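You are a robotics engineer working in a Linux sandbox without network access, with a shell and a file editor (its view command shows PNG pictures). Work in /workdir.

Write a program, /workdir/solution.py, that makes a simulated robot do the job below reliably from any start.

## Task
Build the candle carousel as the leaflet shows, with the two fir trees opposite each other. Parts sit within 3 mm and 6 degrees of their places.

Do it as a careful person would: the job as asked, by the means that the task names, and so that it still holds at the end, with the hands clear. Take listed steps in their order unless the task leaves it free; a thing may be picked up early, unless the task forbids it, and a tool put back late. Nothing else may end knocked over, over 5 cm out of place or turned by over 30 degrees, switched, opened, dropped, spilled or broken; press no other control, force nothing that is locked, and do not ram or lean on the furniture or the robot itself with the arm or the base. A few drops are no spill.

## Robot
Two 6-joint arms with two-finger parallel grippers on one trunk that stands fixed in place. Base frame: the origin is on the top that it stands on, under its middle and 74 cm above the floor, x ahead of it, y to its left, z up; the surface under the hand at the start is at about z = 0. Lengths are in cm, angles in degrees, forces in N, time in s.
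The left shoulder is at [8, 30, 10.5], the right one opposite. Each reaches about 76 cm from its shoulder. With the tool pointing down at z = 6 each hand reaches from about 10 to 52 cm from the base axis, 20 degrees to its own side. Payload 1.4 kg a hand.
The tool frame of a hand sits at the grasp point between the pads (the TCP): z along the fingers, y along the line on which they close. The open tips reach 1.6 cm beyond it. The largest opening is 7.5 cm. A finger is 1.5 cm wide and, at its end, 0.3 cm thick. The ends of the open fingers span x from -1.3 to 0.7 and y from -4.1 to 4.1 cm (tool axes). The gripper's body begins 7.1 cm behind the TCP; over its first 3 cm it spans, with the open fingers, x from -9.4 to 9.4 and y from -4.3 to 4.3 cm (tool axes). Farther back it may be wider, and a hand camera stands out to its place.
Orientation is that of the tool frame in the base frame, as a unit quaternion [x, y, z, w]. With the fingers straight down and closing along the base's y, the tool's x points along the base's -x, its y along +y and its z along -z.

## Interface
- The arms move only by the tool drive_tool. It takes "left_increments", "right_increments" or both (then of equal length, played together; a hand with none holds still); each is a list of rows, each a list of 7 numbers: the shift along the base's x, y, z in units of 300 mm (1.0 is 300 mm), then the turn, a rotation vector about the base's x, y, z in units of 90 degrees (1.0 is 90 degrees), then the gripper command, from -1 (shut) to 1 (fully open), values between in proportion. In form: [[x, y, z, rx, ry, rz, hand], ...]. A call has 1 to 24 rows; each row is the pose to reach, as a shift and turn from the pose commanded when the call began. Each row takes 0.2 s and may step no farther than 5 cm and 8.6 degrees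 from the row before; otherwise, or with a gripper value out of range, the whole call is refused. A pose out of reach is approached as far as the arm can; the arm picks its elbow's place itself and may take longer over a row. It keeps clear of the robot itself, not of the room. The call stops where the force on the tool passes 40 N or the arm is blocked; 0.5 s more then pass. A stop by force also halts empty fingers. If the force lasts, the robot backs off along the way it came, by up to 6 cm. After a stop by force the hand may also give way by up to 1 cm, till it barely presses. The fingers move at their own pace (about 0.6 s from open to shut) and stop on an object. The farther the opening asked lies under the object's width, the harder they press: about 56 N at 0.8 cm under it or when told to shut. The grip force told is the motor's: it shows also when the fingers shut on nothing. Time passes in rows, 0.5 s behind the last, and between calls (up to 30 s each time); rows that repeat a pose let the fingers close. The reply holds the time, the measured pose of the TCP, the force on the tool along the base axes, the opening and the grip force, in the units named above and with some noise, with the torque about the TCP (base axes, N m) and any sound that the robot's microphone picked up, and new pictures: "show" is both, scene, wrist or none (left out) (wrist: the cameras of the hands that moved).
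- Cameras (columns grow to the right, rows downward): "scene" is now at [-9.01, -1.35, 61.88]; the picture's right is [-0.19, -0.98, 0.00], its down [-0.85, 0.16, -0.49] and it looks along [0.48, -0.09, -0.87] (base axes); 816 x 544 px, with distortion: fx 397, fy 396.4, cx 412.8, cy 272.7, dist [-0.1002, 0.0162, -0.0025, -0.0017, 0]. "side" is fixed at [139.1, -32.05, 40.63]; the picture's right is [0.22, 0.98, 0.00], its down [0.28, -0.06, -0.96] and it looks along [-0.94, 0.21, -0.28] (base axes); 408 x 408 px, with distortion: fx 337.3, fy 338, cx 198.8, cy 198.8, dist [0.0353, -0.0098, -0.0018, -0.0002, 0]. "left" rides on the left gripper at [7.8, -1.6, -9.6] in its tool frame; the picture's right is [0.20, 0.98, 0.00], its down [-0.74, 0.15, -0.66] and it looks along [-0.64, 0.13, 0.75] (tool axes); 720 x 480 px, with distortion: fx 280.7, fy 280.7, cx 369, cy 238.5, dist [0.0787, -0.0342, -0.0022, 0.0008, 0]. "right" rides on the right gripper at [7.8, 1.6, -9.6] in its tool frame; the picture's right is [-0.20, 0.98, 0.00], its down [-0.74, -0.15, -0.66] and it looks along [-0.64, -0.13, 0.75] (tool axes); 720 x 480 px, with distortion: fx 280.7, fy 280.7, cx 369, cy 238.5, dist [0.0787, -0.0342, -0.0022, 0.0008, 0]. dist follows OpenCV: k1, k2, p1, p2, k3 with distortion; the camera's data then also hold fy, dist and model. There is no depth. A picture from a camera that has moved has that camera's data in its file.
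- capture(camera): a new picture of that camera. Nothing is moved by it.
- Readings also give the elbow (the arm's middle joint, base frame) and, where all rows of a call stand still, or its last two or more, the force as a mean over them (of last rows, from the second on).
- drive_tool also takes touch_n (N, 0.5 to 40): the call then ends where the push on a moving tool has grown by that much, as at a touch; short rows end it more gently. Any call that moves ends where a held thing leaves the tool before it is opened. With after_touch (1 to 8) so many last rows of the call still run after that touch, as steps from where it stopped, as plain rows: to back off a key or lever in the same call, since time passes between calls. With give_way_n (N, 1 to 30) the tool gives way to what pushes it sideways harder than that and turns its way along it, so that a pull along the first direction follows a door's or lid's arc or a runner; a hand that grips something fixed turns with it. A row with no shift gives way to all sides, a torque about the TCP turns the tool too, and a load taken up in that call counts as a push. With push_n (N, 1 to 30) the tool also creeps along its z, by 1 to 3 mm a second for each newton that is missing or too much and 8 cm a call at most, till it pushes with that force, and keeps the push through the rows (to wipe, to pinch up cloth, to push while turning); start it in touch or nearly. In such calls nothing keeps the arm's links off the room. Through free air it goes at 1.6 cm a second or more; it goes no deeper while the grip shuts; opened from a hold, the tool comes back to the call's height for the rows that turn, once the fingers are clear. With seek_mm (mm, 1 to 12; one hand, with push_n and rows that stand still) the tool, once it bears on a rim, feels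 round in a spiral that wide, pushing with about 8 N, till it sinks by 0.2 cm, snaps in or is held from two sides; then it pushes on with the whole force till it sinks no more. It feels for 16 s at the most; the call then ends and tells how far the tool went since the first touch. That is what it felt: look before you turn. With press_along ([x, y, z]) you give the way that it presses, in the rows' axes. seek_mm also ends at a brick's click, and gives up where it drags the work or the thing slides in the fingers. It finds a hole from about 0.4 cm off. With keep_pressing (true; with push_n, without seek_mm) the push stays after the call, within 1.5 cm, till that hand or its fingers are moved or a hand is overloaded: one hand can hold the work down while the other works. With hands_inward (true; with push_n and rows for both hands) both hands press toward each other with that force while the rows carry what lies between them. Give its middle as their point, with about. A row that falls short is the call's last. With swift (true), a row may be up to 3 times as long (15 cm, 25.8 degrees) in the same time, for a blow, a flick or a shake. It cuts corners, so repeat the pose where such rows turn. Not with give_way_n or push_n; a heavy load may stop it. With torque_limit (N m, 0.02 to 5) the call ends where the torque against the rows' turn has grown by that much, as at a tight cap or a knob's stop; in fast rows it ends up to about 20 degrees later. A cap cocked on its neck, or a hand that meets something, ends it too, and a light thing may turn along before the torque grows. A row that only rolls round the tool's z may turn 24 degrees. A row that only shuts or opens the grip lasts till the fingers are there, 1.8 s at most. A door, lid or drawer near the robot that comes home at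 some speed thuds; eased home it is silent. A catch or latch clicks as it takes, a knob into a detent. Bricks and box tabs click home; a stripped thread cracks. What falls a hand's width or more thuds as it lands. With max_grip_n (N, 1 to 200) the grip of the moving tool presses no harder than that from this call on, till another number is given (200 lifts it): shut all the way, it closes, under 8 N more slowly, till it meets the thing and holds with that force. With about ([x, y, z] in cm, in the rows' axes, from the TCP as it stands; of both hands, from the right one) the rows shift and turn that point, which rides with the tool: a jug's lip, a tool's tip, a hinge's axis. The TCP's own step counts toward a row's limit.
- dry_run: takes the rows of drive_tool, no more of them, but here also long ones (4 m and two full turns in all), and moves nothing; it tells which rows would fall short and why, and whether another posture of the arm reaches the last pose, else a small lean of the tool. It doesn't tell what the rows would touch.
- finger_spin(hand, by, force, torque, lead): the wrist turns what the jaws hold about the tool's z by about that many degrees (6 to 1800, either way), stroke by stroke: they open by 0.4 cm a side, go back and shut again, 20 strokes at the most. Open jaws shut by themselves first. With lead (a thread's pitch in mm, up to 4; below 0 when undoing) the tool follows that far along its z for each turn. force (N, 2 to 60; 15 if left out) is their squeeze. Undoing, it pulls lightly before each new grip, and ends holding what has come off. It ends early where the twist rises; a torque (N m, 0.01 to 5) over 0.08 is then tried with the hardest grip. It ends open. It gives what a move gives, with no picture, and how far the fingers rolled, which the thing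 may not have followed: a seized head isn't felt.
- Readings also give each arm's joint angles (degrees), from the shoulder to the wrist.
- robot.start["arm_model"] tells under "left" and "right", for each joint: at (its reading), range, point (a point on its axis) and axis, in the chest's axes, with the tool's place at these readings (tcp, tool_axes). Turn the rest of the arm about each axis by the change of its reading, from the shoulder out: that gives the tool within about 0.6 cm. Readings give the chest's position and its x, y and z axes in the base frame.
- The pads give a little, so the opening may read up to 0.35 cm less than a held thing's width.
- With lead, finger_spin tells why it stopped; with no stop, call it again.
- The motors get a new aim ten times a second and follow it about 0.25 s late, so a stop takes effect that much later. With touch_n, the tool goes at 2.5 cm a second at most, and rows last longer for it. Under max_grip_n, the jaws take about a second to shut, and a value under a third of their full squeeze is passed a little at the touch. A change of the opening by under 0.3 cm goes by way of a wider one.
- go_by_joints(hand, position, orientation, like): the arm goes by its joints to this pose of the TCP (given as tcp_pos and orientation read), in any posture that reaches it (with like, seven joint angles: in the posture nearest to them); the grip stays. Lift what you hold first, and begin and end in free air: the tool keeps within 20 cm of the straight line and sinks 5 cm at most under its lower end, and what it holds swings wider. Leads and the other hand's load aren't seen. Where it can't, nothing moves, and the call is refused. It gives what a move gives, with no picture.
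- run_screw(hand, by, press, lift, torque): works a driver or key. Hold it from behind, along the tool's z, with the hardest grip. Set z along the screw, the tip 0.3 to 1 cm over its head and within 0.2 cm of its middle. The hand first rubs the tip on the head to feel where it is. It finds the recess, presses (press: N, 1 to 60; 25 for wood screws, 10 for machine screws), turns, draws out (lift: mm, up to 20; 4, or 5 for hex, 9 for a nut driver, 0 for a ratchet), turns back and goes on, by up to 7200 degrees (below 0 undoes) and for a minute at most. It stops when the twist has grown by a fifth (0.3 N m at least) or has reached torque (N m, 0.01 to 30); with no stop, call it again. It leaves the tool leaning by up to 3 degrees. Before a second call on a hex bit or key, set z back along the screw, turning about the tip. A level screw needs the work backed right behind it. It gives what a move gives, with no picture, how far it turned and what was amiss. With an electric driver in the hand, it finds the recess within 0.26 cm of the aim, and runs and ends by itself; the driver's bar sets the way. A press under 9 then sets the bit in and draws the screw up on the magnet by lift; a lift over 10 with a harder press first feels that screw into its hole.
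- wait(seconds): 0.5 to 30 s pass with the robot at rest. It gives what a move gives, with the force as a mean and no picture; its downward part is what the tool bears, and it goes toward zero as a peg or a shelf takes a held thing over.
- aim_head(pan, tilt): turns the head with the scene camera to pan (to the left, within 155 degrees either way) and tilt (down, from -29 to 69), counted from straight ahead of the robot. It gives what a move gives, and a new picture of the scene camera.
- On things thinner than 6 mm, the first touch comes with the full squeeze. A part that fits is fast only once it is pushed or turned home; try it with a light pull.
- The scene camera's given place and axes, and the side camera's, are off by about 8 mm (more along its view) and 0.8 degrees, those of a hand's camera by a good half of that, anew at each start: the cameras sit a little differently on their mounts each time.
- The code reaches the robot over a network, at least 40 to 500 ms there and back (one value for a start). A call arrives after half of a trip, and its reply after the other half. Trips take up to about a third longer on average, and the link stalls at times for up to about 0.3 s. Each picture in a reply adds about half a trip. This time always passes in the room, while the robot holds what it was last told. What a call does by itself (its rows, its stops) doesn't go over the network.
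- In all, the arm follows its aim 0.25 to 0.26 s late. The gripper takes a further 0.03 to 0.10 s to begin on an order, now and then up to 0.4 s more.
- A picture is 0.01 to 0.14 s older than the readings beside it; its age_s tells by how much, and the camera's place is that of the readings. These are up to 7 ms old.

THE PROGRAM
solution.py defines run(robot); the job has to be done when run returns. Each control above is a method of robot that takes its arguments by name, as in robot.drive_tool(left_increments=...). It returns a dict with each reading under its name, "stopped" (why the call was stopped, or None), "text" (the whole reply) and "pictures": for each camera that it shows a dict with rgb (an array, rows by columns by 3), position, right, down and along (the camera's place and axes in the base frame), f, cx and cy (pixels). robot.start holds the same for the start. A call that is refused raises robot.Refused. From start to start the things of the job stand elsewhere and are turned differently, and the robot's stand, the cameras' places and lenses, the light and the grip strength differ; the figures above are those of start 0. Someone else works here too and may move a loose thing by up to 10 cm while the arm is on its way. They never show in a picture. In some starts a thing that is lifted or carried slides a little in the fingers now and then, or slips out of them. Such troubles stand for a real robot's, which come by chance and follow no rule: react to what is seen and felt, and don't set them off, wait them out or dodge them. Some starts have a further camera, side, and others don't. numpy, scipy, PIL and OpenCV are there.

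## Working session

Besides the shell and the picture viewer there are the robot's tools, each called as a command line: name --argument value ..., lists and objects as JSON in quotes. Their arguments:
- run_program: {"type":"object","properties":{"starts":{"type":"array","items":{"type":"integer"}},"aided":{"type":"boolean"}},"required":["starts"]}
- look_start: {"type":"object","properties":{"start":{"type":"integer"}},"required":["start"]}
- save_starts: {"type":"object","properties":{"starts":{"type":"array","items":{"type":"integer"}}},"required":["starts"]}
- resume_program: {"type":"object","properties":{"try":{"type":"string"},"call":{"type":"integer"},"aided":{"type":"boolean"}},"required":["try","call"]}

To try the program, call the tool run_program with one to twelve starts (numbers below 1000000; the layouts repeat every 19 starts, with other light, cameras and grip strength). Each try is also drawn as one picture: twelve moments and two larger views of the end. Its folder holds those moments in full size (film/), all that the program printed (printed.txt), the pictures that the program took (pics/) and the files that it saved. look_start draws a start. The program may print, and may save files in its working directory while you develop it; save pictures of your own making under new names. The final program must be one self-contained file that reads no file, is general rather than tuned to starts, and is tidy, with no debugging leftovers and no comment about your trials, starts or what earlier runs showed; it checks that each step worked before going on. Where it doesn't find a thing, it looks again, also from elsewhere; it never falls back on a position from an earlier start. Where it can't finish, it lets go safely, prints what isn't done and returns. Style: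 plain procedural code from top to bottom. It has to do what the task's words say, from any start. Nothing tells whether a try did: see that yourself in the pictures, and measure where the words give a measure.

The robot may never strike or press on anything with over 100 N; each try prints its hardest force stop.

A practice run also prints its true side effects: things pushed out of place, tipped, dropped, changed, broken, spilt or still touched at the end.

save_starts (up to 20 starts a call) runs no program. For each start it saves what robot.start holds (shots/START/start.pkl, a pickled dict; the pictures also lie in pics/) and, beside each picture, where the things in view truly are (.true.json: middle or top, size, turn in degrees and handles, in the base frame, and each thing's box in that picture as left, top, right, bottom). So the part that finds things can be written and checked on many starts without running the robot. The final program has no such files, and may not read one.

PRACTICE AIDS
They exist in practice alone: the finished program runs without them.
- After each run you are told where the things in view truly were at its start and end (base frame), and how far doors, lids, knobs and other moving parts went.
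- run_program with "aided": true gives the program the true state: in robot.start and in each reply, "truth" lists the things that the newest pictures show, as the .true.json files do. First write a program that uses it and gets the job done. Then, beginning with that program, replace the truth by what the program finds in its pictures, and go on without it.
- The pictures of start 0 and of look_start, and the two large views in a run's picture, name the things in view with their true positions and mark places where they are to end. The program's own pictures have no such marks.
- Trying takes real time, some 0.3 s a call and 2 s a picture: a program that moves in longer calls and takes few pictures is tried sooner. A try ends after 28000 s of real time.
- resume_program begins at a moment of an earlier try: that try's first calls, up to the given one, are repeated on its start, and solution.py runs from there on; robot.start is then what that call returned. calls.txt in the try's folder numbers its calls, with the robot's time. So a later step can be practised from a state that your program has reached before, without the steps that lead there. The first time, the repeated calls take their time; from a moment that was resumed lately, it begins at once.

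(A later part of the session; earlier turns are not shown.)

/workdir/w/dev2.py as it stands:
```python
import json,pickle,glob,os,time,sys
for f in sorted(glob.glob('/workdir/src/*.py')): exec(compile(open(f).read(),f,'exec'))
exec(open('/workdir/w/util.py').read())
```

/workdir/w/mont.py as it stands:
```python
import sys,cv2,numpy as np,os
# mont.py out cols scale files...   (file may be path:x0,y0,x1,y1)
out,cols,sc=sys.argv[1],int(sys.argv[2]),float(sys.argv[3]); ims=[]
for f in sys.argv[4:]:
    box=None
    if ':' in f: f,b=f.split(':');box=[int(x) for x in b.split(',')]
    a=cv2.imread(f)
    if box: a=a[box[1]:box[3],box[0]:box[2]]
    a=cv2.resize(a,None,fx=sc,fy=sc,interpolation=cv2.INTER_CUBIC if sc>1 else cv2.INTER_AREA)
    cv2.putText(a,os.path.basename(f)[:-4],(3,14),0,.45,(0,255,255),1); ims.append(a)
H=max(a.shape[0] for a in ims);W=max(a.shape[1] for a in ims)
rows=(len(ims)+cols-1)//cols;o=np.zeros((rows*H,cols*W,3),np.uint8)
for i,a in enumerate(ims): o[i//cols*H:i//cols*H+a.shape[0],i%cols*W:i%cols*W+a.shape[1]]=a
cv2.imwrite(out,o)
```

```bash
cd /workdir; cat src/c_vision.py
```

```text
# ---------------------------------------------------------------- pictures

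# Typical colours of each material; any brightness and any blend of two neighbours counts.
COLOURS = {
    FELT: [(62, 122, 96), (85, 128, 108)],
    TREE: [(35, 95, 45), (50, 105, 62)],
    WALNUT: [(150, 78, 45), (160, 100, 72), (185, 140, 128)],
    PINE: [(170, 140, 90), (245, 225, 190)],
    OAK: [(135, 90, 50), (180, 140, 100)],
    BRASS: [(120, 60, 14), (150, 120, 35), (255, 240, 130)],
    RED: [(150, 25, 25), (165, 55, 55)],
    WHITE: [(195, 200, 210), (200, 198, 195)],
    STEEL: [(120, 125, 132), (130, 120, 112)],
    INK: [(110, 55, 35), (120, 90, 55), (140, 115, 102)],
    BLACK: [(40, 42, 46), (42, 40, 38)],
    HOLE: [(45, 22, 10), (20, 18, 16)],
}
BRIGHTNESS = {WHITE: (70, 255), PINE: (55, 255), BLACK: (0, 80), HOLE: (0, 65)}


def colour_table():
    """How well every colour, in steps of 8, fits every material (0 to 1)."""
    rgb = np.mgrid[4:256:8, 4:256:8, 4:256:8].reshape(3, -1).T.astype(float)
    table = np.ones((HOLE + 1, len(rgb)), np.float32)
    for stuff, colours in COLOURS.items():
        blends = unit(np.vstack([np.linspace(a, b, 6) for a, b in zip(colours, colours[1:])]))
        off = np.sqrt(np.maximum((rgb ** 2).sum(1) - (rgb @ blends.T).max(1) ** 2, 0)) / (length(rgb) + 50)
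        low, high = BRIGHTNESS.get(stuff, (12, 255))
        beyond = np.maximum(0, np.maximum(low - rgb.mean(1), rgb.mean(1) - high))
        table[stuff] = np.exp(-0.5 * (off / 0.06) ** 2 - 0.5 * (beyond / 18) ** 2)
    return table


COLOUR_FIT = colour_table()


def colour_code(rgb):
    c = np.clip(rgb, 0, 255).astype(np.int32) >> 3
    return c[..., 0] * 1024 + c[..., 1] * 32 + c[..., 2]


def camera_pose(picture):
    axes = np.array([picture["right"], picture["down"], picture["along"]]).T
    return pose(picture["position"], Rotation.from_matrix(axes).as_matrix())


def view_of(picture, camera):
    """A picture made ready for measuring; camera is the node that took it. Hiders and balls stand for the robot."""
    return Record(
        camera=camera, hiders=[], balls=np.zeros((0, 4)), outdated=[],
        rgb=cv2.GaussianBlur(np.asarray(picture["rgb"], np.float32), (0, 0), 0.7),
        focal=np.array([picture["f"], picture.get("fy", picture["f"])]),
        centre=np.array([picture["cx"], picture["cy"]]), dist=np.array(picture.get("dist", np.zeros(5)), float))


def project(view, points):
    """Pixels of world points; those behind or far beside the camera land far outside."""
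    p = apply(inverse(world(view.camera)), points)
    x, y = p[..., 0] / np.maximum(p[..., 2], 1e-3), p[..., 1] / np.maximum(p[..., 2], 1e-3)
    k1, k2, p1, p2, k3 = view.dist
    rr = np.minimum(x * x + y * y, 2.8)
    gain = 1 + rr * (k1 + rr * (k2 + rr * k3))
    uv = np.stack([x * gain + 2 * p1 * x * y + p2 * (rr + 2 * x * x),
                   y * gain + p1 * (rr + 2 * y * y) + 2 * p2 * x * y], -1)
    return np.where((rr < 2.8)[..., None], uv * view.focal + view.centre, -1e4)


def rays_of(view, pixels):
    K = np.array([[view.focal[0], 0, view.centre[0]], [0, view.focal[1], view.centre[1]], [0, 0, 1]])
    xy = cv2.undistortPoints(np.array(pixels, float).reshape(-1, 1, 2), K, view.dist)[:, 0]
    return unit(np.c_[xy, np.ones(len(xy))] @ world(view.camera)[:3, :3].T)


def behind_balls(balls, eye, rays, far):
    """Which of the rays meet one of the balls before they get that far."""
    centres = balls[:, :3] - eye
    along = rays @ centres.T
    return ((along > 0) & (along < far[:, None]) & ((centres ** 2).sum(1) - along ** 2 < balls[:, 3] ** 2)).any(1)


def in_picture(view, pixels, border=3):
    return ((pixels > border) & (pixels < np.array(view.rgb.shape[1::-1]) - 1 - border)).all(-1)


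def colours_at(view, pixels):
    return cv2.remap(view.rgb, pixels.astype(np.float32), None, cv2.INTER_LINEAR, borderMode=cv2.BORDER_REPLICATE)


# ---------------------------------------------------------------- fitting shapes to edges

def expected_edges(view, targets, things, spacing=4.0):
    """The edges of the targets that the view should show, with the material on either side."""
    eye, rows, things = place(view.camera), [], things + view.hiders
    for index, thing in enumerate(targets):
        T, form = world(thing), thing.form
        e = apply(inverse(T), eye)
        distance = max(length(e - np.clip(e, form.low, form.high)) + 3, getattr(form, "coarse", 0))
        p, t, n = outline(form, e, spacing * distance / view.focal[0])
        rows.append(np.c_[apply(T, p), t @ T[:3, :3].T, n @ T[:3, :3].T, p, np.full(len(p), index)])
    rows = np.vstack(rows)
    current = np.array([thing not in view.outdated for thing in targets])[rows[:, 12].astype(int)]
    rows = rows[current & in_picture(view, project(view, rows[:, :3]))]
    lifted = rows[:, :3] + 0.02 * rows[:, 6:9] - eye
    rays, far = unit(lifted), length(lifted) - 0.1
    rows = rows[(cast(things, eye, rays)[0] > far) & ~behind_balls(view.balls, eye, rays, far)]
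    sight = rows[:, :3] - eye
    across = np.cross(unit(sight), rows[:, 3:6])
    aside = unit(across) * 1.5 / view.focal[0]
    (far0, stuff0, normal0, _), (far1, stuff1, normal1, _) = (
        cast(things, eye, unit(unit(sight) + side * aside)) for side in (-1, 1))
    apart = np.abs(np.minimum(far0, 1e3) - np.minimum(far1, 1e3)) > 0.8
    weight = np.where(stuff0 != stuff1, 1.0, 0.5 * (apart | ((normal0 * normal1).sum(1) < 0.6)))
    keep = (weight > 0) & (length(across) > 0.3) & (stuff0 + stuff1 > 0)
    rows, across = rows[keep], unit(across[keep])
    pixels = project(view, rows[:, :3])
    along = unit(project(view, rows[:, :3] + 0.01 * rows[:, 3:6]) - pixels)
    normal = np.c_[-along[:, 1], along[:, 0]]
    normal *= np.sign(((project(view, rows[:, :3] + 0.01 * across) - pixels) * normal).sum(1))[:, None]
    return Record(view=view, targets=targets, local=rows[:, 9:12], owner=rows[:, 12].astype(int), pixels=pixels,
                  normal=normal, weight=weight[keep], sides=(stuff0[keep], stuff1[keep]))


def score_edges(edges, reach):
    """For every expected edge, how much the picture looks like it at each offset along its normal."""
    step = 0.5 if reach <= 6 else 1.0
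    one, two = int(1 / step), int(2 / step)
    offsets = np.arange(-reach - 2, reach + 2 + step / 2, step)
    edges.offsets = offsets[two:-two]
    if not len(edges.pixels):
        edges.score = np.zeros((0, len(edges.offsets)))
        return
    line = edges.pixels[:, None] + offsets[:, None] * edges.normal[:, None]
    along = edges.normal[:, None, ::-1] * [1.2, -1.2]
    rgb = sum(colours_at(edges.view, line + k * along) for k in (-1, 0, 1)) / 3
    jump = rgb[:, two + one:len(offsets) - one] - rgb[:, one:-two - one]
    grey = jump.mean(2)
    edges.slope = np.sqrt(grey ** 2 + 2 * ((jump - grey[..., None]) ** 2).sum(2))
    contrast = edges.slope / (rgb[:, two:-two].mean(2) + 30)
    code = colour_code(rgb)
    fits = [0.15 + 0.85 * COLOUR_FIT[stuff[:, None], part]
            for stuff, part in zip(edges.sides, (code[:, :-2 * two], code[:, 2 * two:]))]
    edges.score = contrast ** 2 / (contrast ** 2 + 0.15 ** 2) * fits[0] * fits[1] * in_picture(edges.view, line[:, two:-two], 1)


def edge_points(edges):
    poses = np.array([world(thing) for thing in edges.targets])[edges.owner]
    return np.einsum("nij,nj->ni", poses[:, :3, :3], edges.local) + poses[:, :3, 3]


def freedom(n, shift=0.0, turn=0.0, frame=np.eye(4)):
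    """How far the node may be off (cm and degrees, one number or one per axis of a frame fixed in it)."""
    sigma = np.r_[np.ones(3) * shift, np.radians(np.ones(3) * turn)]
    return Record(node=n, frame=frame, basis=np.diag(sigma)[:, sigma > 0], used=np.zeros((sigma > 0).sum()))


def edge_motion(edges, freedoms):
    """Each edge's present offset along its normal, and how the freedoms change it."""
    points = edge_points(edges)
    pixels = project(edges.view, points)
    slope = np.stack([((project(edges.view, points + d) - pixels) * edges.normal).sum(1) for d in np.eye(3) * 1e-3], 1) / 1e-3
    columns = []
    for free in freedoms:
        T = world(free.node) @ free.frame
        sign = np.array([rides_on(t, free.node) for t in edges.targets])[edges.owner] * 1.0
        sign -= rides_on(edges.view.camera, free.node)
        columns.append(sign[:, None] * np.c_[slope @ T[:3, :3], np.cross(points - T[:3, 3], slope) @ T[:3, :3]] @ free.basis)
    return ((pixels - edges.pixels) * edges.normal).sum(1), np.hstack(columns)


def shift_nodes(freedoms, change):
    for free in freedoms:
        part, change = change[:len(free.used)], change[len(free.used):]
        twist = free.basis @ part
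        T = free.node.T @ free.frame @ pose(twist[:3], turned(twist[3:])) @ inverse(free.frame)
        free.node.T = pose(T[:3, 3], turned(turn_of(T)))
        free.used = free.used + part


def edge_peaks(edges):
    """Offsets and scores of the local maxima of contrast along each normal."""
    left, middle, right = edges.slope[:, :-2], edges.slope[:, 1:-1], edges.slope[:, 2:]
    peak = (middle >= left) & (middle > right)
    fraction = np.where(peak, 0.5 * (right - left) / np.maximum(2 * middle - left - right, 1e-6), 0)
    return edges.offsets[1:-1] + fraction * (edges.offsets[1] - edges.offsets[0]), peak * edges.score[:, 1:-1]


def match_edges(edges, now, width):
    """Softly pair every expected edge with the picture's edges: its miss and the weight of that."""
    if not len(now):
        return now, now
    offset, score = edge_peaks(edges)
    miss = offset - now[:, None]
    chance = score * np.exp(-0.5 * (miss / width) ** 2)
    total = chance.sum(1)
    return (chance * miss).sum(1) / (total + 1e-9), edges.weight * total / (total + 0.25)


def search(all_edges, free, reach, tries=1000):
    """Try many poses within the freedom, ever closer round the best, and go to the best."""
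    for edges in all_edges:
        score_edges(edges, reach)
    now, motion = (np.concatenate(part) for part in zip(*(edge_motion(e, [free]) for e in all_edges)))
    score = np.vstack([e.score * e.weight[:, None] for e in all_edges]).astype(np.float32)
    stride = 1 + len(now) // 400
    score, now, motion = score[::stride], now[::stride], motion[::stride]
    offsets, rng = all_edges[0].offsets, np.random.default_rng(0)
    step = offsets[1] - offsets[0]
    gains, axes = np.linalg.eigh(motion.T @ motion / len(now))
    gains = np.sqrt(np.maximum(gains, 1e-9))
    best, radius = np.zeros((1, len(free.used))), reach / 2
    while radius > 0.6:
        jitter = rng.normal(size=(tries, len(free.used))) * np.minimum(1.2, radius / gains) @ axes.T
        trials = np.r_[best, best[np.arange(tries) % len(best)] + jitter]
        soft = cv2.GaussianBlur(score, (0, 1), max(0.7, radius / 5) / step)
        soft = np.pad(soft - soft.mean(1, keepdims=True), ((0, 0), (1, 1)))
        index = np.clip(np.rint((now + trials @ motion.T - offsets[0]) / step) + 1, 0, len(offsets) + 1).astype(int)
        merit = soft[np.arange(len(now)), index].sum(1) - 0.25 * ((trials + free.used) ** 2).sum(1)
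        best, radius = trials[np.argsort(-merit)[:12]], radius * 0.55
    shift_nodes([free], best[0])


def search_widely(views, targets, things, free):
    """Search as far as a freedom reaches: a camera's by all that it sees, a thing's by its own edges."""
    riders = [t for t in targets if rides_on(t, free.node)]
    own = [view for view in views if rides_on(view.camera, free.node)]
    views, targets = (own, [t for t in targets if t not in riders]) if own else (views, riders)
    reach = 180
    while targets and reach >= 12:
        all_edges = [expected_edges(view, targets, things) for view in views]
        motion = np.concatenate([length(edge_motion(edges, [free])[1]) for edges in all_edges])
        reach = min(reach // 3, int(3 * np.percentile(motion, 95))) if len(motion) > 5 else 0
        if reach >= 4:
            search(all_edges, free, reach)


def fit(views, targets, things, freedoms):
    """Move the free nodes till the targets' edges lie on the pictures' edges: first each in turn, then all
    together. Returns the edges, each with how well it was found."""
    for free in freedoms:
        search_widely(views, targets, things, free)
    for widths in ((2.5, 2.0, 1.5, 1.2), (1.2, 1.0, 0.8, 0.8, 0.8)):
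        all_edges = [expected_edges(view, targets, things) for view in views]
        for edges in all_edges:
            score_edges(edges, 6 if widths[0] > 2 else 4)
        for width in widths:
            used = np.concatenate([free.used for free in freedoms])
            H, g = np.eye(len(used)), -used
            for edges in all_edges:
                now, motion = edge_motion(edges, freedoms)
                edges.miss, edges.found = match_edges(edges, now, width)
                H, g = H + motion.T * edges.found @ motion, g + motion.T @ (edges.found * edges.miss)
            shift_nodes(freedoms, np.linalg.solve(H, g))
    # Neighbouring edge points share their errors, so together they tell less than their number suggests.
    doubt = np.linalg.inv(np.eye(len(H)) + (H - np.eye(len(H))) / 4)
    for free in freedoms:
        count = len(free.used)
        free.doubt, doubt = doubt[:count, :count], doubt[count:, count:]
    return all_edges


def measure(views, targets, things):
    """The targets' edges, each with how well it is found where it is expected."""
    all_edges = [expected_edges(view, targets, things) for view in views]
    for edges in all_edges:
        score_edges(edges, 4)
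        edges.found = match_edges(edges, np.zeros(len(edges.pixels)), 1.3)[1]
    return all_edges


def support(all_edges, *things):
    """The share of the things' expected edges that were found, and how many were expected."""
    found = expected = 0.0
    for edges in all_edges:
        mine = np.array([target in things for target in edges.targets])[edges.owner]
        found, expected = found + edges.found[mine].sum(), expected + edges.weight[mine].sum()
    return found / max(expected, 1e-9), expected


# ---------------------------------------------------------------- finding shapes by their colours

def weigh_colours(view, known):
    """For every material and pixel: how much more it looks like that than like mat or table. Pixels
    that show the robot or a known thing say nothing."""
    fits = COLOUR_FIT[:, colour_code(view.rgb)]
    view.evidence = (1 + fits - fits[WHITE]) / 2 - fits[FELT]
    view.evidence[WHITE] += fits[WHITE] / 2
    view.evidence[FELT] = 1.5 * fits[FELT] - 0.5
    view.grid = np.mgrid[:fits.shape[1]:2, :fits.shape[2]:2]
    view.rays = rays_of(view, view.grid[::-1].reshape(2, -1).T)
    blank_out(view, known + view.hiders, view.balls)


def weigh_print(view, known):
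    """The same for a printed sheet: ink is what is darker than white paper all round it."""
    weigh_colours(view, known)
    shown = view.evidence[FELT] != 0
    paper = cv2.morphologyEx(view.rgb, cv2.MORPH_CLOSE, np.ones((25, 25)))
    white, ink = COLOUR_FIT[WHITE, colour_code(paper)], np.clip(3 - 3 * view.rgb[..., 2] / (paper[..., 2] + 1), 0, 1)
    view.evidence[INK], view.evidence[WHITE], view.evidence[FELT] = 4 * white * ink * shown, (white * (1 - ink) - 1) * shown, 0


def blank_out(view, things, balls=np.zeros((0, 4))):
    eye = place(view.camera)
    covered = np.isfinite(cast(things, eye, view.rays)[0]) | behind_balls(balls, eye, view.rays, np.full(len(view.rays), 999))
    covered = cv2.resize(covered.reshape(view.grid.shape[1:]).astype(np.uint8), view.rgb.shape[1::-1], interpolation=cv2.INTER_NEAREST)
    view.evidence[:, cv2.dilate(covered, np.ones((2, 2))) > 0] = 0


def template(sought, direction):
    """Points of a group as seen along a direction, and of the mat just beside it: points and their materials."""
    if direction not in sought.templates:
        along, radius = unit(np.array(direction, float)), sought.size / 2 + 0.6
        across, steps = unit(np.cross(along, [0.01, 0.02, 1])), np.linspace(-radius, radius, 81)
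        eye = sought.middle - 60 * along
        rays = unit(60 * along + steps[:, None, None] * across + steps[:, None] * np.cross(across, along)).reshape(-1, 3)
        far, stuff = cast(sought.things, eye, rays)[:2]
        aside = cv2.distanceTransform(np.isinf(far).reshape(81, 81).astype(np.uint8), cv2.DIST_L2, 3).ravel() * radius / 40
        stuff[(aside > 0.3) & (aside < 0.6)] = FELT
        weight = (stuff > 0) / np.sqrt(np.bincount(stuff)[stuff])
        picked = np.searchsorted(np.cumsum(weight) / weight.sum(), (np.arange(160) * 0.618034) % 1)
        sought.templates[direction] = (eye + rays * np.minimum(far, 60 + 1e3 * np.isfinite(far))[:, None])[picked], stuff[picked]
    return sought.templates[direction]


def likeness(views, sought, poses, count=160):
    """How much the views look like the group in each of the poses, from -1 to 1."""
    total = np.zeros(len(poses))
    for view in views:
        centres = poses[:, :3, :3] @ sought.middle + poses[:, :3, 3]
        sights = np.einsum("ni,nij->nj", unit(centres - place(view.camera)), poses[:, :3, :3])
        keys = np.rint(3 * sights).astype(int)
        codes = keys @ [100, 10, 1]
        for code in np.unique(codes):
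            alike = np.flatnonzero(codes == code)
            points, stuff = (part[:count] for part in template(sought, tuple(keys[alike[0]])))
            pixels = project(view, points @ poses[alike, :3, :3].transpose(0, 2, 1) + poses[alike, None, :3, 3])
            seen = in_picture(view, pixels, 0)
            u, v = np.rint(pixels * seen[..., None]).astype(int).transpose(2, 0, 1)
            total[alike] += (view.evidence[stuff, v, u] * seen).mean(1)
    return total / len(views)


def likely_poses(views, sought, places, turns, count, stance=np.eye(4)):
    """The stance is tried at every place with each of its turns about the vertical: the likeliest distinct poses."""
    turns = np.radians(turns) * np.ones((len(places), 1))
    poses = np.tile(stance, (turns.size, 1, 1))
    poses[:, :3] = Rotation.from_rotvec(turns.reshape(-1, 1) * UP).as_matrix() @ poses[:, :3]
    poses[:, :3, 3] += np.repeat(places, turns.shape[1], 0)
    for samples, keep in ((24, 4000), (160, 2000)):
        poses = poses[np.argsort(-likeness(views, sought, poses, samples))[:keep]]
    centres, best = poses[:, :3, :3] @ sought.middle + poses[:, :3, 3], []
    while len(poses) and len(best) < count:
        best.append(poses[0])
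        distinct = (length(centres - centres[0]) > 1.8) | (np.abs(poses[:, :3, :3] - poses[0, :3, :3]).max((1, 2)) > 0.5)
        poses, centres = poses[distinct], centres[distinct]
    return best
```

```bash
cd /workdir; cat w/rep.py; cat w/harness.py; python3 w/mont.py w/a.png 2 0.8 runs/025_start203/pics/000_scene.png runs/025_start203/pics/008_scene.png runs/025_start203/pics/012_left.png runs/025_start203/pics/015_right.png
```

```text
# offline access to a run's pictures
exec(open('/workdir/w/dev2.py').read());exec(open('/workdir/w/why.py').read())
def pics_of(run):
    calls=[l.split() for l in open(f'/workdir/runs/{run}/calls.txt')];ids=[int(c[0]) for c in calls if c[-1] in('capture','aim_head')]
    F=sorted((f for f in glob.glob(f'/workdir/runs/{run}/pics/*.png') if not os.path.basename(f).startswith('000')),key=lambda f:int(os.path.basename(f).split('_')[0]))
    return dict(zip(ids[len(ids)-len(F):],F))
def crop(run,call,cx,cy,w,h,sc):
    a=cv2.imread(pics_of(run)[call])[::-1,::-1];a=a[cy-h//2:cy+h//2,cx-w//2:cx+w//2]
    a=cv2.resize((255*(a/255)**.7).astype(np.uint8),None,fx=sc,fy=sc,interpolation=cv2.INTER_CUBIC);cv2.putText(a,str(call),(3,14),0,.5,(0,255,255));return a
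def load_job(run,ck):
    job=Unp(open(f'/workdir/runs/{run}/ck{ck}.pkl','rb')).load()[0];job.P=pics_of(run);job.run=run
    for t in job.things: t.form=FORMS[t.name]
    return job
MOUNT={}
def views_at(job,calls,gaps={}):
    pics=[loadpic(job.P[c]) for c in calls];sides=[job.P[c].split('_')[-1][:-4] for c in calls];V=[]
    if not MOUNT:
        st=pickle.load(open('/workdir/shots/3/start.pkl','rb'))
        for s in('left','right'): MOUNT[s]=inverse(read_pose(st,s))@camera_pose(st['pictures'][s])
    for p,s in zip(pics,sides):
        arm=job.arms[s=='right'];T=camera_pose(p)@inverse(MOUNT[s]);q=arm.home.copy();q[0]+=wrap(heading_to(arm,T[:3,3])-heading_to(arm,arm.tool[:3,3]))*arm.axes[0,2];q[3]-=30
        arm.q=solve_joints(arm,T,q,False);arm.hand.T=true_pose(arm,arm.q);arm.gap=gaps.get(s,7.5)
        for f,k in zip(arm.fingers,(1,-1)): f.T=pose((0,k*arm.gap/2,0))
    return [capture(job,job.arms[s=='right'].camera,dict(pictures={s:p})) for p,s in zip(pics,sides)],[job.arms[s=='right'] for s in sides]

exec(open('/workdir/w/util.py').read())
LOGF=open('log.txt','a');DEV=Record(calls=0,truth=None,last=None,seen={},job=None,t0=time.time())
def log(*a): print(f'[{DEV.calls}]',*a,file=LOGF,flush=True)
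class Spy:
    def __init__(s,r): s._r=r;s.start=r.start;s.Refused=r.Refused
    def __getattr__(s,n):
        f=getattr(s._r,n)
        def g(**k):
            r=f(**k);DEV.calls+=1;DEV.last=r
            if r.get('truth'): DEV.truth=r['truth']
            if r.get('stopped') or 'out of reach' in r['text'] or 'sound' in r['text']: log('STOPPED',n,r.get('stopped'),[l for l in r['text'].split('\n') if not l.startswith(('left_','right_','chest','head','time','left joints','right joints'))])
            return r
        return g
def truth_of(name):
    return ' '.join(f"<{t['centre']} {t['yaw']:.0f} t{t['tilt']} {t['foot_top_z']}>" for t in DEV.truth or [] if name in t['name'] and (len([u for u in DEV.truth if name in u['name']])<2 or t['foot_top_z'][0]>1.2))
def deg(t): return t*np.repeat([1,57.3],3)
def off(part,seat): o=off_seat(part,seat);return f'b{o.beside:.2f} z{o.over:.2f} a{o.angle:.1f}'
def wrap_fn(name):
    def d(f): g=globals()[name];globals()[name]=lambda *a,**k:f(g,*a,**k)
    return d
@wrap_fn('look')
def _(g,job,arms,freedoms=()):
    before=[x.hand.T.copy() for x in arms];F=[f.node.T.copy() for f in freedoms];E=g(job,arms,freedoms);tag=sys._getframe(2).f_code.co_name
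    for x,B,e in zip(arms,before,E):
        draw(e.view,E,f'v{DEV.calls:03d}{x.side[0]}.jpg',box=(0,0,720,400),flip=True)
        log('look',tag,x.side,'found',int(e.found.sum()),'of',int(e.weight.sum()),'moved',deg(twist_between(B,x.hand.T)),'rest',deg(x.last_miss))
    if freedoms: log(' ',tag,*[f"{f.node.name[:5]}{deg(twist_between(T,f.node.T)).round(2)[[0,1,2]]}{np.degrees(length(twist_between(T,f.node.T)[3:])):.1f} s{support(E,f.node)[0]:.2f}/{support(E,f.node)[1]:.0f}" for f,T in list(zip(freedoms,F))[-2:]])
    return E
@wrap_fn('press')
def _(g,job,plan,seat,h,w=0):
    b=off(plan.part,seat);r=g(job,plan,seat,h,w);log('press',b,'>',round(h,2),'w'*bool(w),'>',off(plan.part,seat),job.reply[plan.arm.side+'_contact_force']);return r
@wrap_fn('choose')
def _(g,job,seats):
    p=g(job,seats);s=p.seat;log('PLAN',p.part.name,place(p.part)[:2].round(1),p.arm.side,'pitch',p.pitch,'turn',round(p.turn),'at',p.at[0],'put',round(p.put or 0),'room',round(p.room,2),'seat',seat_pose(s)[:2,3].round(1));return p
@wrap_fn('set_fingers')
def _(g,job,arm,o,**k):
    g(job,arm,o,**k)
    if o==0: log('shut',arm.side,arm.gap,job.reply[arm.side+'_grasp_force'])
@wrap_fn('sits')
def _(g,job,part,seat):
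    r=g(job,part,seat);log('SITS' if r else 'NOT SITTING',part.name,off(part,seat),truth_of(part.name),'t',job.reply['time_s'],'real',round(time.time()-DEV.t0));return r
@wrap_fn('turn_carrier')
def _(g,job,c,a):
    y=bearing(world(c)[:,0]);t=truth_of(c.name);g(job,c,a);log('TURNED',c.name,round(a),round(wrap(bearing(world(c)[:,0])-y)),t,truth_of(c.name))
@wrap_fn('find_again')
def _(g,job,t,views,reach):
    p=place(t);r=g(job,t,views,reach);log('FIND AGAIN',t.name,[v.camera.name for v in views],r,p.round(1),place(t).round(1),truth_of(t.name));return r
@wrap_fn('measure')
def _(g,views,targets,things):
    E=g(views,targets,things)
    if sys._getframe(2).f_code.co_name=='check_places':
        S=sorted((round(support(E,t)[0],2),round(support(E,t)[1]),t.name) for t in targets if support(E,t)[1]>10);log('check',S[:2])
        if S and S[0][0]<.3: draw(views[0],E,f'v{DEV.calls:03d}s.jpg')
    return E
@wrap_fn('recover')
def _(g,job,plan):
    log('TROUBLE',sys.exc_info()[1]);g(job,plan)
@wrap_fn('fill_a_seat')
def _(g,job,seats):
    DEV.job=job;checkpoint(job);g(job,seats)
@wrap_fn('draw_map')
def _(g,job,scene,shots):
    def err(tag):
        TR=true_layout();G=TR[1].T@about_z(180*(abs(wrap(bearing(job.things[1].T[:3,0])-135))>90))@inverse(job.things[1].T)
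        log(tag,job.things[1].T[:2,3],' '.join(f"{t.name[:4]} {min(length(u.T[:2,3]-(G@t.T)[:2,3]) for u in TR if u.name==t.name):.2f}" for t in job.things if 'ring' not in t.name),[(f.T[:2,3],round(bearing(f.T[:,0]))) for f in job.fixtures[1:]])
    err('MAP0');g(job,scene,shots);err('MAP');A=job.things+job.fixtures[1:]
    for k,v in enumerate([scene]+shots): draw(v,measure([v],A,A),f'm{k}.jpg',flip=k>0)
@wrap_fn('plan_path')
def _(g,job,arm,goal,gap):
    try: return g(job,arm,goal,gap)
    except Trouble:
        around,in_hand=obstacles(job,arm),hand_balls(arm,max(gap,arm.gap),held(arm))
        for q in(arm.q,goal):
            B=arm_balls(arm,q,in_hand);T=true_pose(arm,q)
            log('NOPATH',arm.side,q.round(),T[:3,3],[(t.name,round(c,2)) for t in around[0] for c in[(distance_to(t,B[:,:3])-B[:,3]).min()] if c<2],'other',round(clearance(B,([],around[1])),2))
        raise
Record.__reduce__=lambda s:(SimpleNamespace,(),s.__dict__)
class Unp(pickle.Unpickler):
    def find_class(s,m,n): return Record if n=='SimpleNamespace' else super().find_class(m,n)
def checkpoint(job):
    r=job.robot;job.robot=None;rep=job.reply;job.reply=None;pickle.dump((job,DEV.calls),open(f'ck{DEV.calls}.pkl','wb'));job.robot=r;job.reply=rep;log('CHECKPOINT')
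def restore(robot,path):
    job,DEV.calls=Unp(open(path if path[0]=='/' else '/workdir/runs/'+path,'rb')).load();job.robot=robot
    for t in job.things+job.fixtures: t.form=FORMS.get(t.name,t.form)
    for new,old in[p for A,B in zip(steps_of(job),job.steps) for p in zip(A,B)]: old.__dict__.update({k:v for k,v in new.__dict__.items() if k!='part'})
    if hasattr(job,'mat_home') and job.mat_home.shape==(3,): job.mat_home=about_z(bearing(job.things[0].T[:,0])+wrap(135-bearing(job.things[0].T[:,0]),180),job.mat_home)
    if not hasattr(job,'mat_home'): job.mat_home=job.things[0].T;job.base_home=inverse(job.things[0].T)@job.things[1].T
    if 'left_tcp_pos' in robot.start: take_reading(job,robot.start)
    else: job.reply=dict(time_s=0)
    return job
_run=run
def run(robot):
    import traceback
    try: globals().get('run_',_run)(Spy(robot))
    except Exception as e: log('CRASH',repr(e)[:150],[(f.name,f.lineno) for f in traceback.extract_tb(e.__traceback__) if f.name not in('_','<lambda>')]);print('CRASH',repr(e)[:200])
@wrap_fn('slide_mat')
def _(g,job,thing,goal,w):
    log('SLIDE',thing.name,place(thing),goal,truth_of('base'));g(job,thing,goal,w);log('SLID',place(thing),place(job.things[0]),round(bearing(job.things[0].T[:,0]),1),place(job.things[1]),truth_of('base'),truth_of('hub'))
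def sway():
    T={n:next((np.array(t['centre']) for t in DEV.truth or [] if n in t['name']),np.zeros(3)) for n in('base','hub','crossbar')};return 'true sway hub',(T['hub']-T['base'])[:2].round(1),'bar',(T['crossbar']-T['base'])[:2].round(1)
@wrap_fn('swing_round')
def _(g,job,swing,w):
    a=off_centre(job,swing.carrier);b=sway();g(job,swing,w);log('SWUNG',swing.carrier.name,swing.arm.side,round(swing.angle),-a[:2],*b)
@wrap_fn('leave_knob')
def _(g,job,arm):
    log('LEAVE',-off_centre(job,named(job,'hub')[0])[:2],*sway());g(job,arm)
@wrap_fn('follow')
def _(g,job,arm,poses):
    r=g(job,arm,poses);f=sys._getframe(2).f_code.co_name
    if f in('drag','feel_in','lift_free'): log('follow',f,deg(twist_between(poses[-1],arm.hand.T)).round(2),job.reply[arm.side+'_contact_force'])
    return r
@wrap_fn('lift_free')
def _(g,job,plan): g(job,plan);log('lifted',off(plan.part,plan.origin))
@wrap_fn('drag')
def _(g,job,arm,thing,G,w,move):
    log('DRAG',thing.name,arm.side,place(thing),truth_of('base'));r=g(job,arm,thing,G,w,move);log('DRAGGED short',r,truth_of('base'));return r
```

View /workdir/w/a.png

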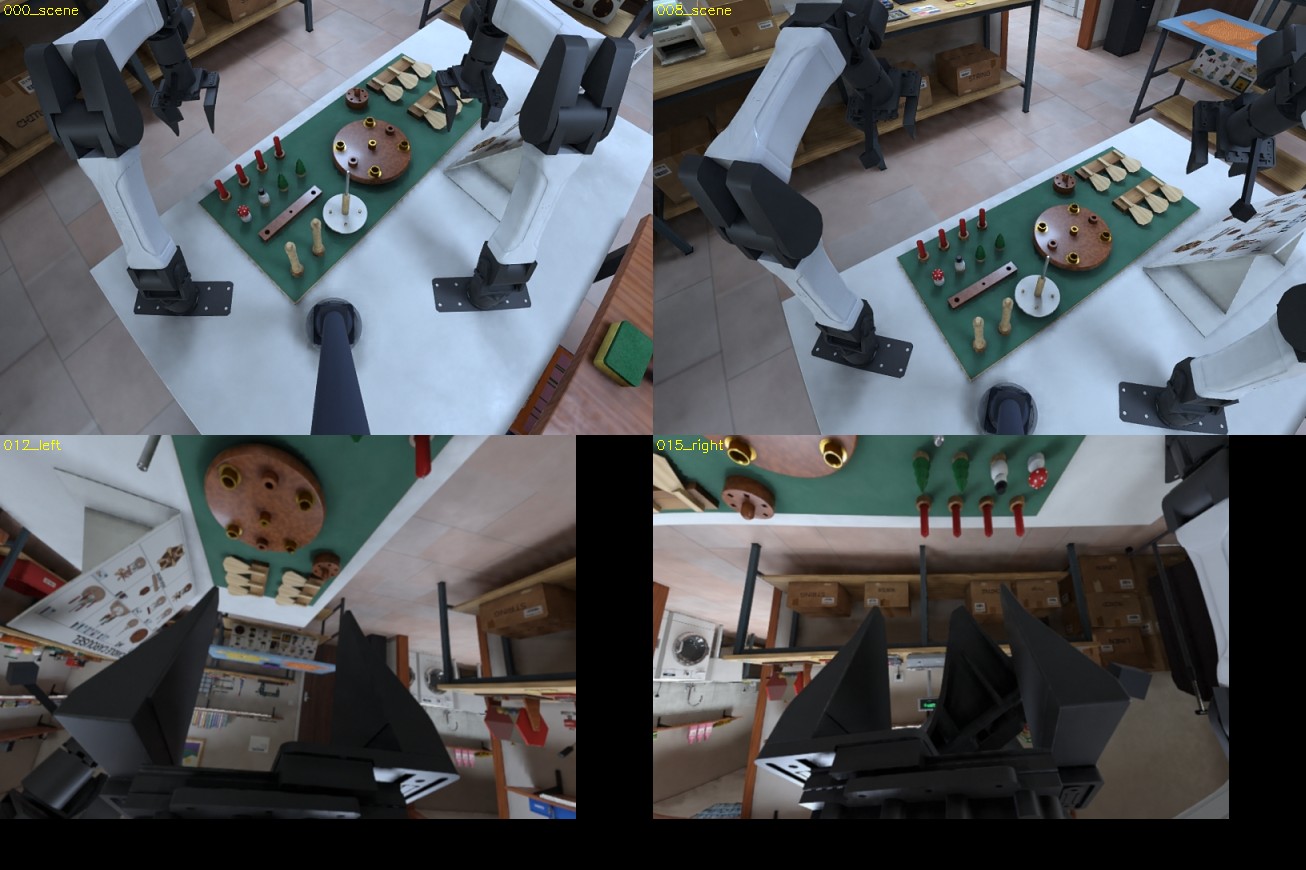

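```bash
cd /workdir; cat w/dev2.py; cat w/why.py; cat src/b_parts.py; cat runs/025_start203/calls.txt | head -30
```

```text
import json,pickle,glob,os,time,sys
for f in sorted(glob.glob('/workdir/src/*.py')): exec(compile(open(f).read(),f,'exec'))
exec(open('/workdir/w/util.py').read())
class Unp(pickle.Unpickler):
    def find_class(s,m,n): return Record if n=='SimpleNamespace' else super().find_class(m,n)
def why(arm,T,in_hand,around):
    q=joints_for(arm,T)
    if q is None: return 'unreachable'
    f=2*len(FINGER_BALLS);B=moved_balls(T,in_hand[:f]);A=arm_balls(arm,q,in_hand[f:]);n=len(in_hand)-f
    c=lambda B:min([(round(float((distance_to(t,B[:,:3])-B[:,3]).min()),2),t.name) for t in around[0]])
    hand,own=A[:n],np.r_[A[-5:,:3],[A[-1,:3]-5*UP]]
    return f"fing{c(B)} hand{c(A[:n])} arm{c(A[n:])} self {(cdist(hand[:,:3],own)-hand[:,3:]).min()-6.1:.1f} q{q.round()} lim {np.abs(q[:,None]-arm.limits).min():.0f}"


# ---------------------------------------------------------------- the parts, each with its origin under its middle

def circle(radius, bearings):
    return [(radius * np.cos(a), radius * np.sin(a)) for a in np.radians(bearings)]


def dome(radius, height, middle, start=-90, count=7):
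    return [(round(radius * np.cos(a), 3), middle + height * np.sin(a)) for a in np.radians(np.linspace(start, 90, count))]


MAT_TOP = 0.7
BASE_TOP = 2.38
CUPS = circle(7.58, [45, 135, 225, 315])
SOCKETS = circle(6.79, [0, 180])
DISC_TOP = 2.48
PEGS = circle(3.1, [45, 135, 225, 315])
HUB_TOP = 2.54
HOLE_RING = 2.24
VANE_PEG = 0.29
RACK_WIDTH = 4.09
CUP_WIDTH = 2.04
BEARING_WIDTH = 1.74
PILLAR_HALF = [(0, 0), (0.49, 0), (0.49, 1.2), (0.9, 1.2), (0.9, 1.79), (0.66, 2.27), (0.87, 2.79), (0.69, 3.33)]
BLADE = [(3.18, 0.885), (7.87, 2.305), (9.09, 1.7), (9.695, 0), (9.09, -1.7), (7.87, -2.305), (3.18, -0.885)]
# The leaflet's board leans back on its stand. Its drawings: middle (across, up) and half their width and height.
BOARD = pose(rotation=turned([0, -np.radians(30), 0]))
DRAWINGS = [(-15.3, 22.2, 4.6, 2.6), (-5.2, 20.7, 2.5, 1.6), (5, 19.8, 4, 1.2), (15, 21.3, 2.6, 1.8), (-15.3, 11.4, 2.6, 1.6),
            (-5.1, 11.4, 2.6, 1.6), (5, 13.7, 1.5, 1.5), (15.3, 12, 2, 2), (-10, 3, 2.6, 2.2), (10.1, 4.9, 3.5, 3.5)]

FORMS = dict(
    mat=shape(box(FELT, (-37.74, 37.74), (-16.28, 16.28), (-0.1, 0)), box(OAK, (-37.74, 37.74), (-16.28, 16.28), (-MAT_TOP, -0.1))),
    base=shape(
        lathe(WALNUT, [(0, 0.69), (9.44, 0.69), (9.6, 0.96), (9.6, 1.62), (9.36, BASE_TOP), (0, BASE_TOP)]),
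        lathe(BRASS, [(0.87, BASE_TOP), (0.87, 4.09), (0.5, 4.09), (0.33, 3.89, HOLE), (0.33, 2.5), (0, 2.5)]),
        *[lathe(BRASS, [(1.48, 2.56), (1.02, 2.56), (1.02, 3.83), (0.93, 3.83), (0.72, 3.66, HOLE), (0.72, 2.5), (0, 2.5)], at) for at in CUPS],
        *[lathe(WALNUT, [(1.13, BASE_TOP), (1.13, 3.75), (0.52, 3.75, HOLE), (0.52, 2.5), (0, 2.5)], at) for at in SOCKETS]),
    turntable=shape(
        lathe(STEEL, [(0, 0), (0.31, 0), (0.31, 1.99, WHITE), (4.7, 1.99), (4.7, DISC_TOP), (0.75, DISC_TOP, PINE),
                      (0.75, 9.14), (0.31, 9.73, STEEL), (0.31, 17.1), (0, 17.1)]),
        *[lathe(PINE, [(0.28, DISC_TOP), (0.28, 3.2), (0, 3.2)], at) for at in PEGS]),
    tree=shape(lathe(PINE, [(0, 0), (1.08, 0), (1.08, 1.09, TREE), (1.22, 1.09), (0.72, 2.57), (1.01, 2.57),
                            (0.47, 3.92), (0.79, 3.92), (0, 5.6)])),
    snowman=shape(lathe(PINE, [(0, 0), (1.08, 0), (1.08, 1.09), (0.3, 1.09)]),
                  lathe(WHITE, dome(1.19, 1.46, 1.84)), lathe(WHITE, dome(0.87, 0.94, 3.51)),
                  lathe(BLACK, [(0, 4.27), (0.85, 4.27), (0.85, 4.39), (0.56, 4.39), (0.56, 5.3), (0, 5.3)])),
    toadstool=shape(lathe(WHITE, [(0, 0), (1.09, 0), (1.09, 0.94), (0.75, 1.49), (0.75, 2.75), (1.28, 2.75)]),
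                    lathe(RED, dome(1.28, 1.45, 2.75, 0, 5))),
    candle=shape(lathe(RED, [(0, 0), (0.7, 0), (0.7, 6.36), (0.1, 7.07), (0, 7.07)])),
    pillar=shape(lathe(PINE, PILLAR_HALF + [(0.76, 6.95)] + [(r, 13.9 - z) for r, z in PILLAR_HALF[::-1]])),
    crossbar=shape(box(WALNUT, (-8.4, 8.4), (-1.2, 1.2), (0, 1.2)),
                   *[lathe(HOLE, [(r, 1.205), (0, 1.205)], (x, 0)) for x, r in ((-6.8, 0.53), (0, 0.35), (6.8, 0.53))]),
    hub=shape(lathe(WALNUT, [(0, 0), (3.1, 0), (3.1, HUB_TOP), (0.79, HUB_TOP), (0.79, 4.33), (0.37, 4.9), (0, 4.9)]),
              *[box(HOLE, (1.95, 2.56), (-0.305, 0.305), (2, HUB_TOP + 0.005), about_z(a)) for a in range(0, 360, 60)]),
    vane=shape(box(PINE, (-0.49, 3.72), (-0.57, 0.57), (0.93, 2.05)), box(PINE, (-VANE_PEG, VANE_PEG), (-VANE_PEG, VANE_PEG), (0, 0.93)),
               block(PINE, apply(pose((0, 0, 1.47), turned([np.radians(29.6), 0, 0])),
                                 [(x, y, z) for x, y in BLADE for z in (-0.082, 0.082)]))),
    stand=shape(lathe(OAK, [(2.35, 0), (2.35, 1.5), (0, 1.5)])),
    candle_ring=shape(lathe(OAK, [(1.29, 0), (1.29, 1.15), (0.81, 1.15), (0.81, 0.01)])),
    pillar_ring=shape(lathe(OAK, [(1.29, 0), (1.29, 1.35), (0.6, 1.35)])),
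    rack=shape(box(OAK, (-1.12, 2.97), (-9.02, 9.02), (0, 1.38))),
    leaflet=shape(
        box(WHITE, (-0.1, 0), (-21.2, 21.2), (0, 30.5), BOARD),
        block(UNKNOWN, [(x, y, z) for x, z in ((-0.2, 0), (-15.3, 26.2), (-18, 0)) for y in (-21.1, 21.1)]),
        *[block(INK, apply(BOARD, [(x, u + a * c, v + b * s) for c, s in circle(1, range(0, 360, 45)) for x in (0, 0.05)]))
          for u, v, a, b in DRAWINGS]),
    post=shape(lathe(BLACK, [(0, 0), (4.5, 0), (4.5, 12), (2.5, 12), (2.5, 70), (0, 70)])),
)
FORMS["mat"].coarse = 50


def group(*members):
    """Things that are sought together: the name of each and its place in the frame of the first."""
    things = [node(name, FORMS[name], None, pose(at)) for name, at in members]
    corners = np.vstack([apply(t.T, [t.form.low, t.form.high]) for t in things])
    return Record(things=things, middle=(corners.min(0) + corners.max(0)) / 2, size=length(np.ptp(corners, axis=0)), templates={})


ALONE = {name: group((name, 0)) for name in FORMS}
# The kit as it is laid out, the plainest to see first, and how many there are of each.
KIT = [(ALONE["base"], 1), (group(("stand", 0), ("turntable", 0)), 1),
       (group(("rack", 0), *[("vane", (0, y, 0.42)) for y in (-7, 0, 7)]), 2), (ALONE["crossbar"], 1), (ALONE["hub"], 1),
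       (group(("candle_ring", 0), ("candle", 0)), 4), (group(("pillar_ring", 0), ("pillar", (0, 0, 0.17))), 2),
       (ALONE["toadstool"], 1), (ALONE["snowman"], 1), (ALONE["tree"], 2)]
# The turn after which a thing that is not round looks the same again.
PERIODS = dict(mat=180, base=180, turntable=90, crossbar=180, hub=60, vane=360, rack=360)


# ---------------------------------------------------------------- the gripper, in the tool frame

# Sections through a finger: height z, its far and near edge in x, its thickness.
FINGER = [(1.6, -0.63, 0.59, 0.25), (-1.2, -2.76, 0.59, 0.76), (-3.6, -4.6, 0.59, 1.76), (-4.8, -9.4, 0.59, 2.4), (-6.4, -9.4, 0.59, 2.4)]


def finger_form(side):
    """A finger whose pad lies in the plane y = 0. Only the edges near its tip are there to be matched."""
    sections = [np.array([(far, 0, z), (near, 0, z), (near, side * thick, z), (far, side * thick, z)]) for z, far, near, thick in FINGER]
    form = shape(*[block(BLACK, np.r_[a, b]) for a, b in zip(sections, sections[1:])])
    outward = unit(np.array([(-1.0, -side, 0), (1, -side, 0), (1, side, 0), (-1, side, 0)]))
    tip = sections[0]
    form.lines = np.array([np.r_[sections[i][k], sections[i + 1][k], outward[k]] for i in (0, 1) for k in range(4) if i == 0 or k == 2]
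                          + [np.r_[tip[k - 1], tip[k], UP] for k in range(4)])
    return form


PALM = shape(box(BLACK, (-9.4, 0.6), (-4.6, 4.6), (-8.6, -5.4)), lathe(BLACK, [(0, -28), (3.2, -28), (3.2, -8.6), (0, -8.6)], (-4.5, 0)))


def row_of_balls(a, b, radius):
    ends = np.array([[*a, np.ravel(radius)[0]], [*b, np.ravel(radius)[-1]]], float)
    return np.linspace(*ends, 2 + int(length(ends[1, :3] - ends[0, :3]) / max(ends[:, 3].mean(), 0.4)))


def finger_balls():
    """Balls (x, y, z, radius) along the rim of a finger with its pad at y = 0."""
    rows = []
    for (z0, far0, near0, thick0), (z1, far1, near1, thick1) in zip(FINGER, FINGER[1:]):
        r0, r1 = thick0 / 2, thick1 / 2
        for x0, x1 in ((far0 + r0, far1 + r1), (near0 - r0, near1 - r1), ((far0 + near0) / 2, (far1 + near1) / 2)):
            rows.append(row_of_balls((x0, r0, z0 - r0), (x1, r1, z1 - r1), (r0, r1)))
    return np.vstack(rows)


FINGER_BALLS = finger_balls()
PALM_BALLS = np.vstack([row_of_balls((x, -3.4, -7.5), (x, 3.4, -7.5), 1.3) for x in (-8.3, -5.8, -3.2, -0.7)]
                       + [row_of_balls((-4.5, 0, -10), (-4.5, 0, -18), 3.1)])
1 2.3 s drive_tool
2 4.6 s drive_tool
3 5.7 s aim_head
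4 7.0 s aim_head
5 8.7 s aim_head
6 10.3 s aim_head
7 12.1 s aim_head
8 13.9 s aim_head
9 25.4 s drive_tool
10 25.5 s capture
11 25.6 s capture
12 30.3 s drive_tool
13 30.4 s capture
14 30.6 s capture
15 42.7 s drive_tool
16 42.8 s capture
17 42.9 s capture
18 47.5 s drive_tool
19 47.5 s capture
20 47.7 s capture
21 52.3 s drive_tool
22 52.4 s capture
23 52.6 s capture
24 55.9 s drive_tool
25 55.9 s capture
26 56.1 s capture
```

```bash
cd /workdir; export OMP_NUM_THREADS=1; cat w/util.py | head -60; grep -n "def begin" -A22 src/h_main.py; ls shots | wc -l; ls shots | tr '\n' ' '
```

```text
import json,pickle,glob,os,time,sys
np.set_printoptions(suppress=True,linewidth=170,precision=2)
def loadpic(path):
    c=json.load(open(path[:-4]+'.json')); c['rgb']=cv2.imread(path)[:,:,::-1].copy(); return c
def draw(view,all_edges,path=None,sc=2,box=None,flip=False):
    a=cv2.resize((255*(np.clip(view.rgb[:,:,::-1],0,255)/255)**.8).astype(np.uint8),None,fx=sc,fy=sc,interpolation=cv2.INTER_CUBIC)
    for e in all_edges:
        if e.view is not view or not len(e.owner): continue
        px=(project(view,edge_points(e))+.5)*sc-.5; f=getattr(e,'found',e.weight)/e.weight
        for p,w in zip(px,f): cv2.circle(a,tuple(np.rint(p*8).astype(int)),6,(0,255,255) if w>.4 else (255,0,255),-1,cv2.LINE_AA,3)
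    if box: a=a[box[1]*sc:box[3]*sc,box[0]*sc:box[2]*sc]
    if flip: a=a[::-1,::-1]
    if path: cv2.imwrite(path,a)
    return a
def tile(ims,cols,path):
    H=max(a.shape[0] for a in ims);W=max(a.shape[1] for a in ims)
    o=np.zeros(((len(ims)+cols-1)//cols*H,cols*W,3),np.uint8)
    for i,a in enumerate(ims): o[i//cols*H:i//cols*H+a.shape[0],i%cols*W:i%cols*W+a.shape[1]]=a
    cv2.imwrite(path,o)
def true_layout():
    N=[];add=lambda n,x,y,z=.7,a=135:N.append(node(n,FORMS[n],None,about_z(a,(x,y,z))))
    add('mat',43.1,-7.75);add('base',41,-9.9);add('turntable',23.3,-2.8);add('stand',23.3,-2.8)
    add('tree',35.4,7.1);add('tree',31.5,11);add('snowman',27.6,14.8);add('toadstool',23.7,18.7)
    for x,y in[(40.7,12.4),(36.8,16.3),(32.9,20.2),(29,24)]: add('candle',x,y);add('candle_ring',x,y)
    for x,y in[(15.6,2.8),(11.3,7.1)]: add('pillar',x,y,.9);add('pillar_ring',x,y)
    add('crossbar',24.4,8.8);add('hub',59.04,-7.4)
    for cx,cy in((70.75,-17.6),(60.52,-27.87)):
        for k in(-1,0,1): add('vane',cx+4.95*k,cy-4.95*k,1.1,-135)
        add('rack',cx,cy,.7,-135)
    return N
def dev_job(robot,start=None):
    start=start or robot.start
    job=Record(robot=robot,things=true_layout(),fixtures=[node('post',shape(lathe(BLACK,[(0,0),(6,0),(6,12),(3,12),(3,70),(0,70)])))],arms=[make_arm(start,s) for s in('left','right')])
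    take_reading(job,start);return job
def named(job,n): return [t for t in job.things if t.name==n]
152:def begin(robot):
153-    job = Record(robot=robot, things=[], fixtures=[node("post", FORMS["post"])], head=node("scene"), steps=[], failed=[],
154-                 arms=[make_arm(robot.start, side) for side in ("left", "right")])
155-    take_reading(job, robot.start)
156-    return job
157-
158-
159-def run(robot):
160-    job = begin(robot)
161-    try:
162-        survey(job)
163-        job.steps = steps_of(job)
164-        build(job)
165-        finish(job)
166-        print("The carousel is built.")
167-    except Trouble as trouble:
168-        print("Not finished:", trouble)
169-        give_up(job)
23
0 1 10 100 1001 11 12 13 14 15 16 17 18 2 3 4 5 54321 6 7 777777 8 9 
```

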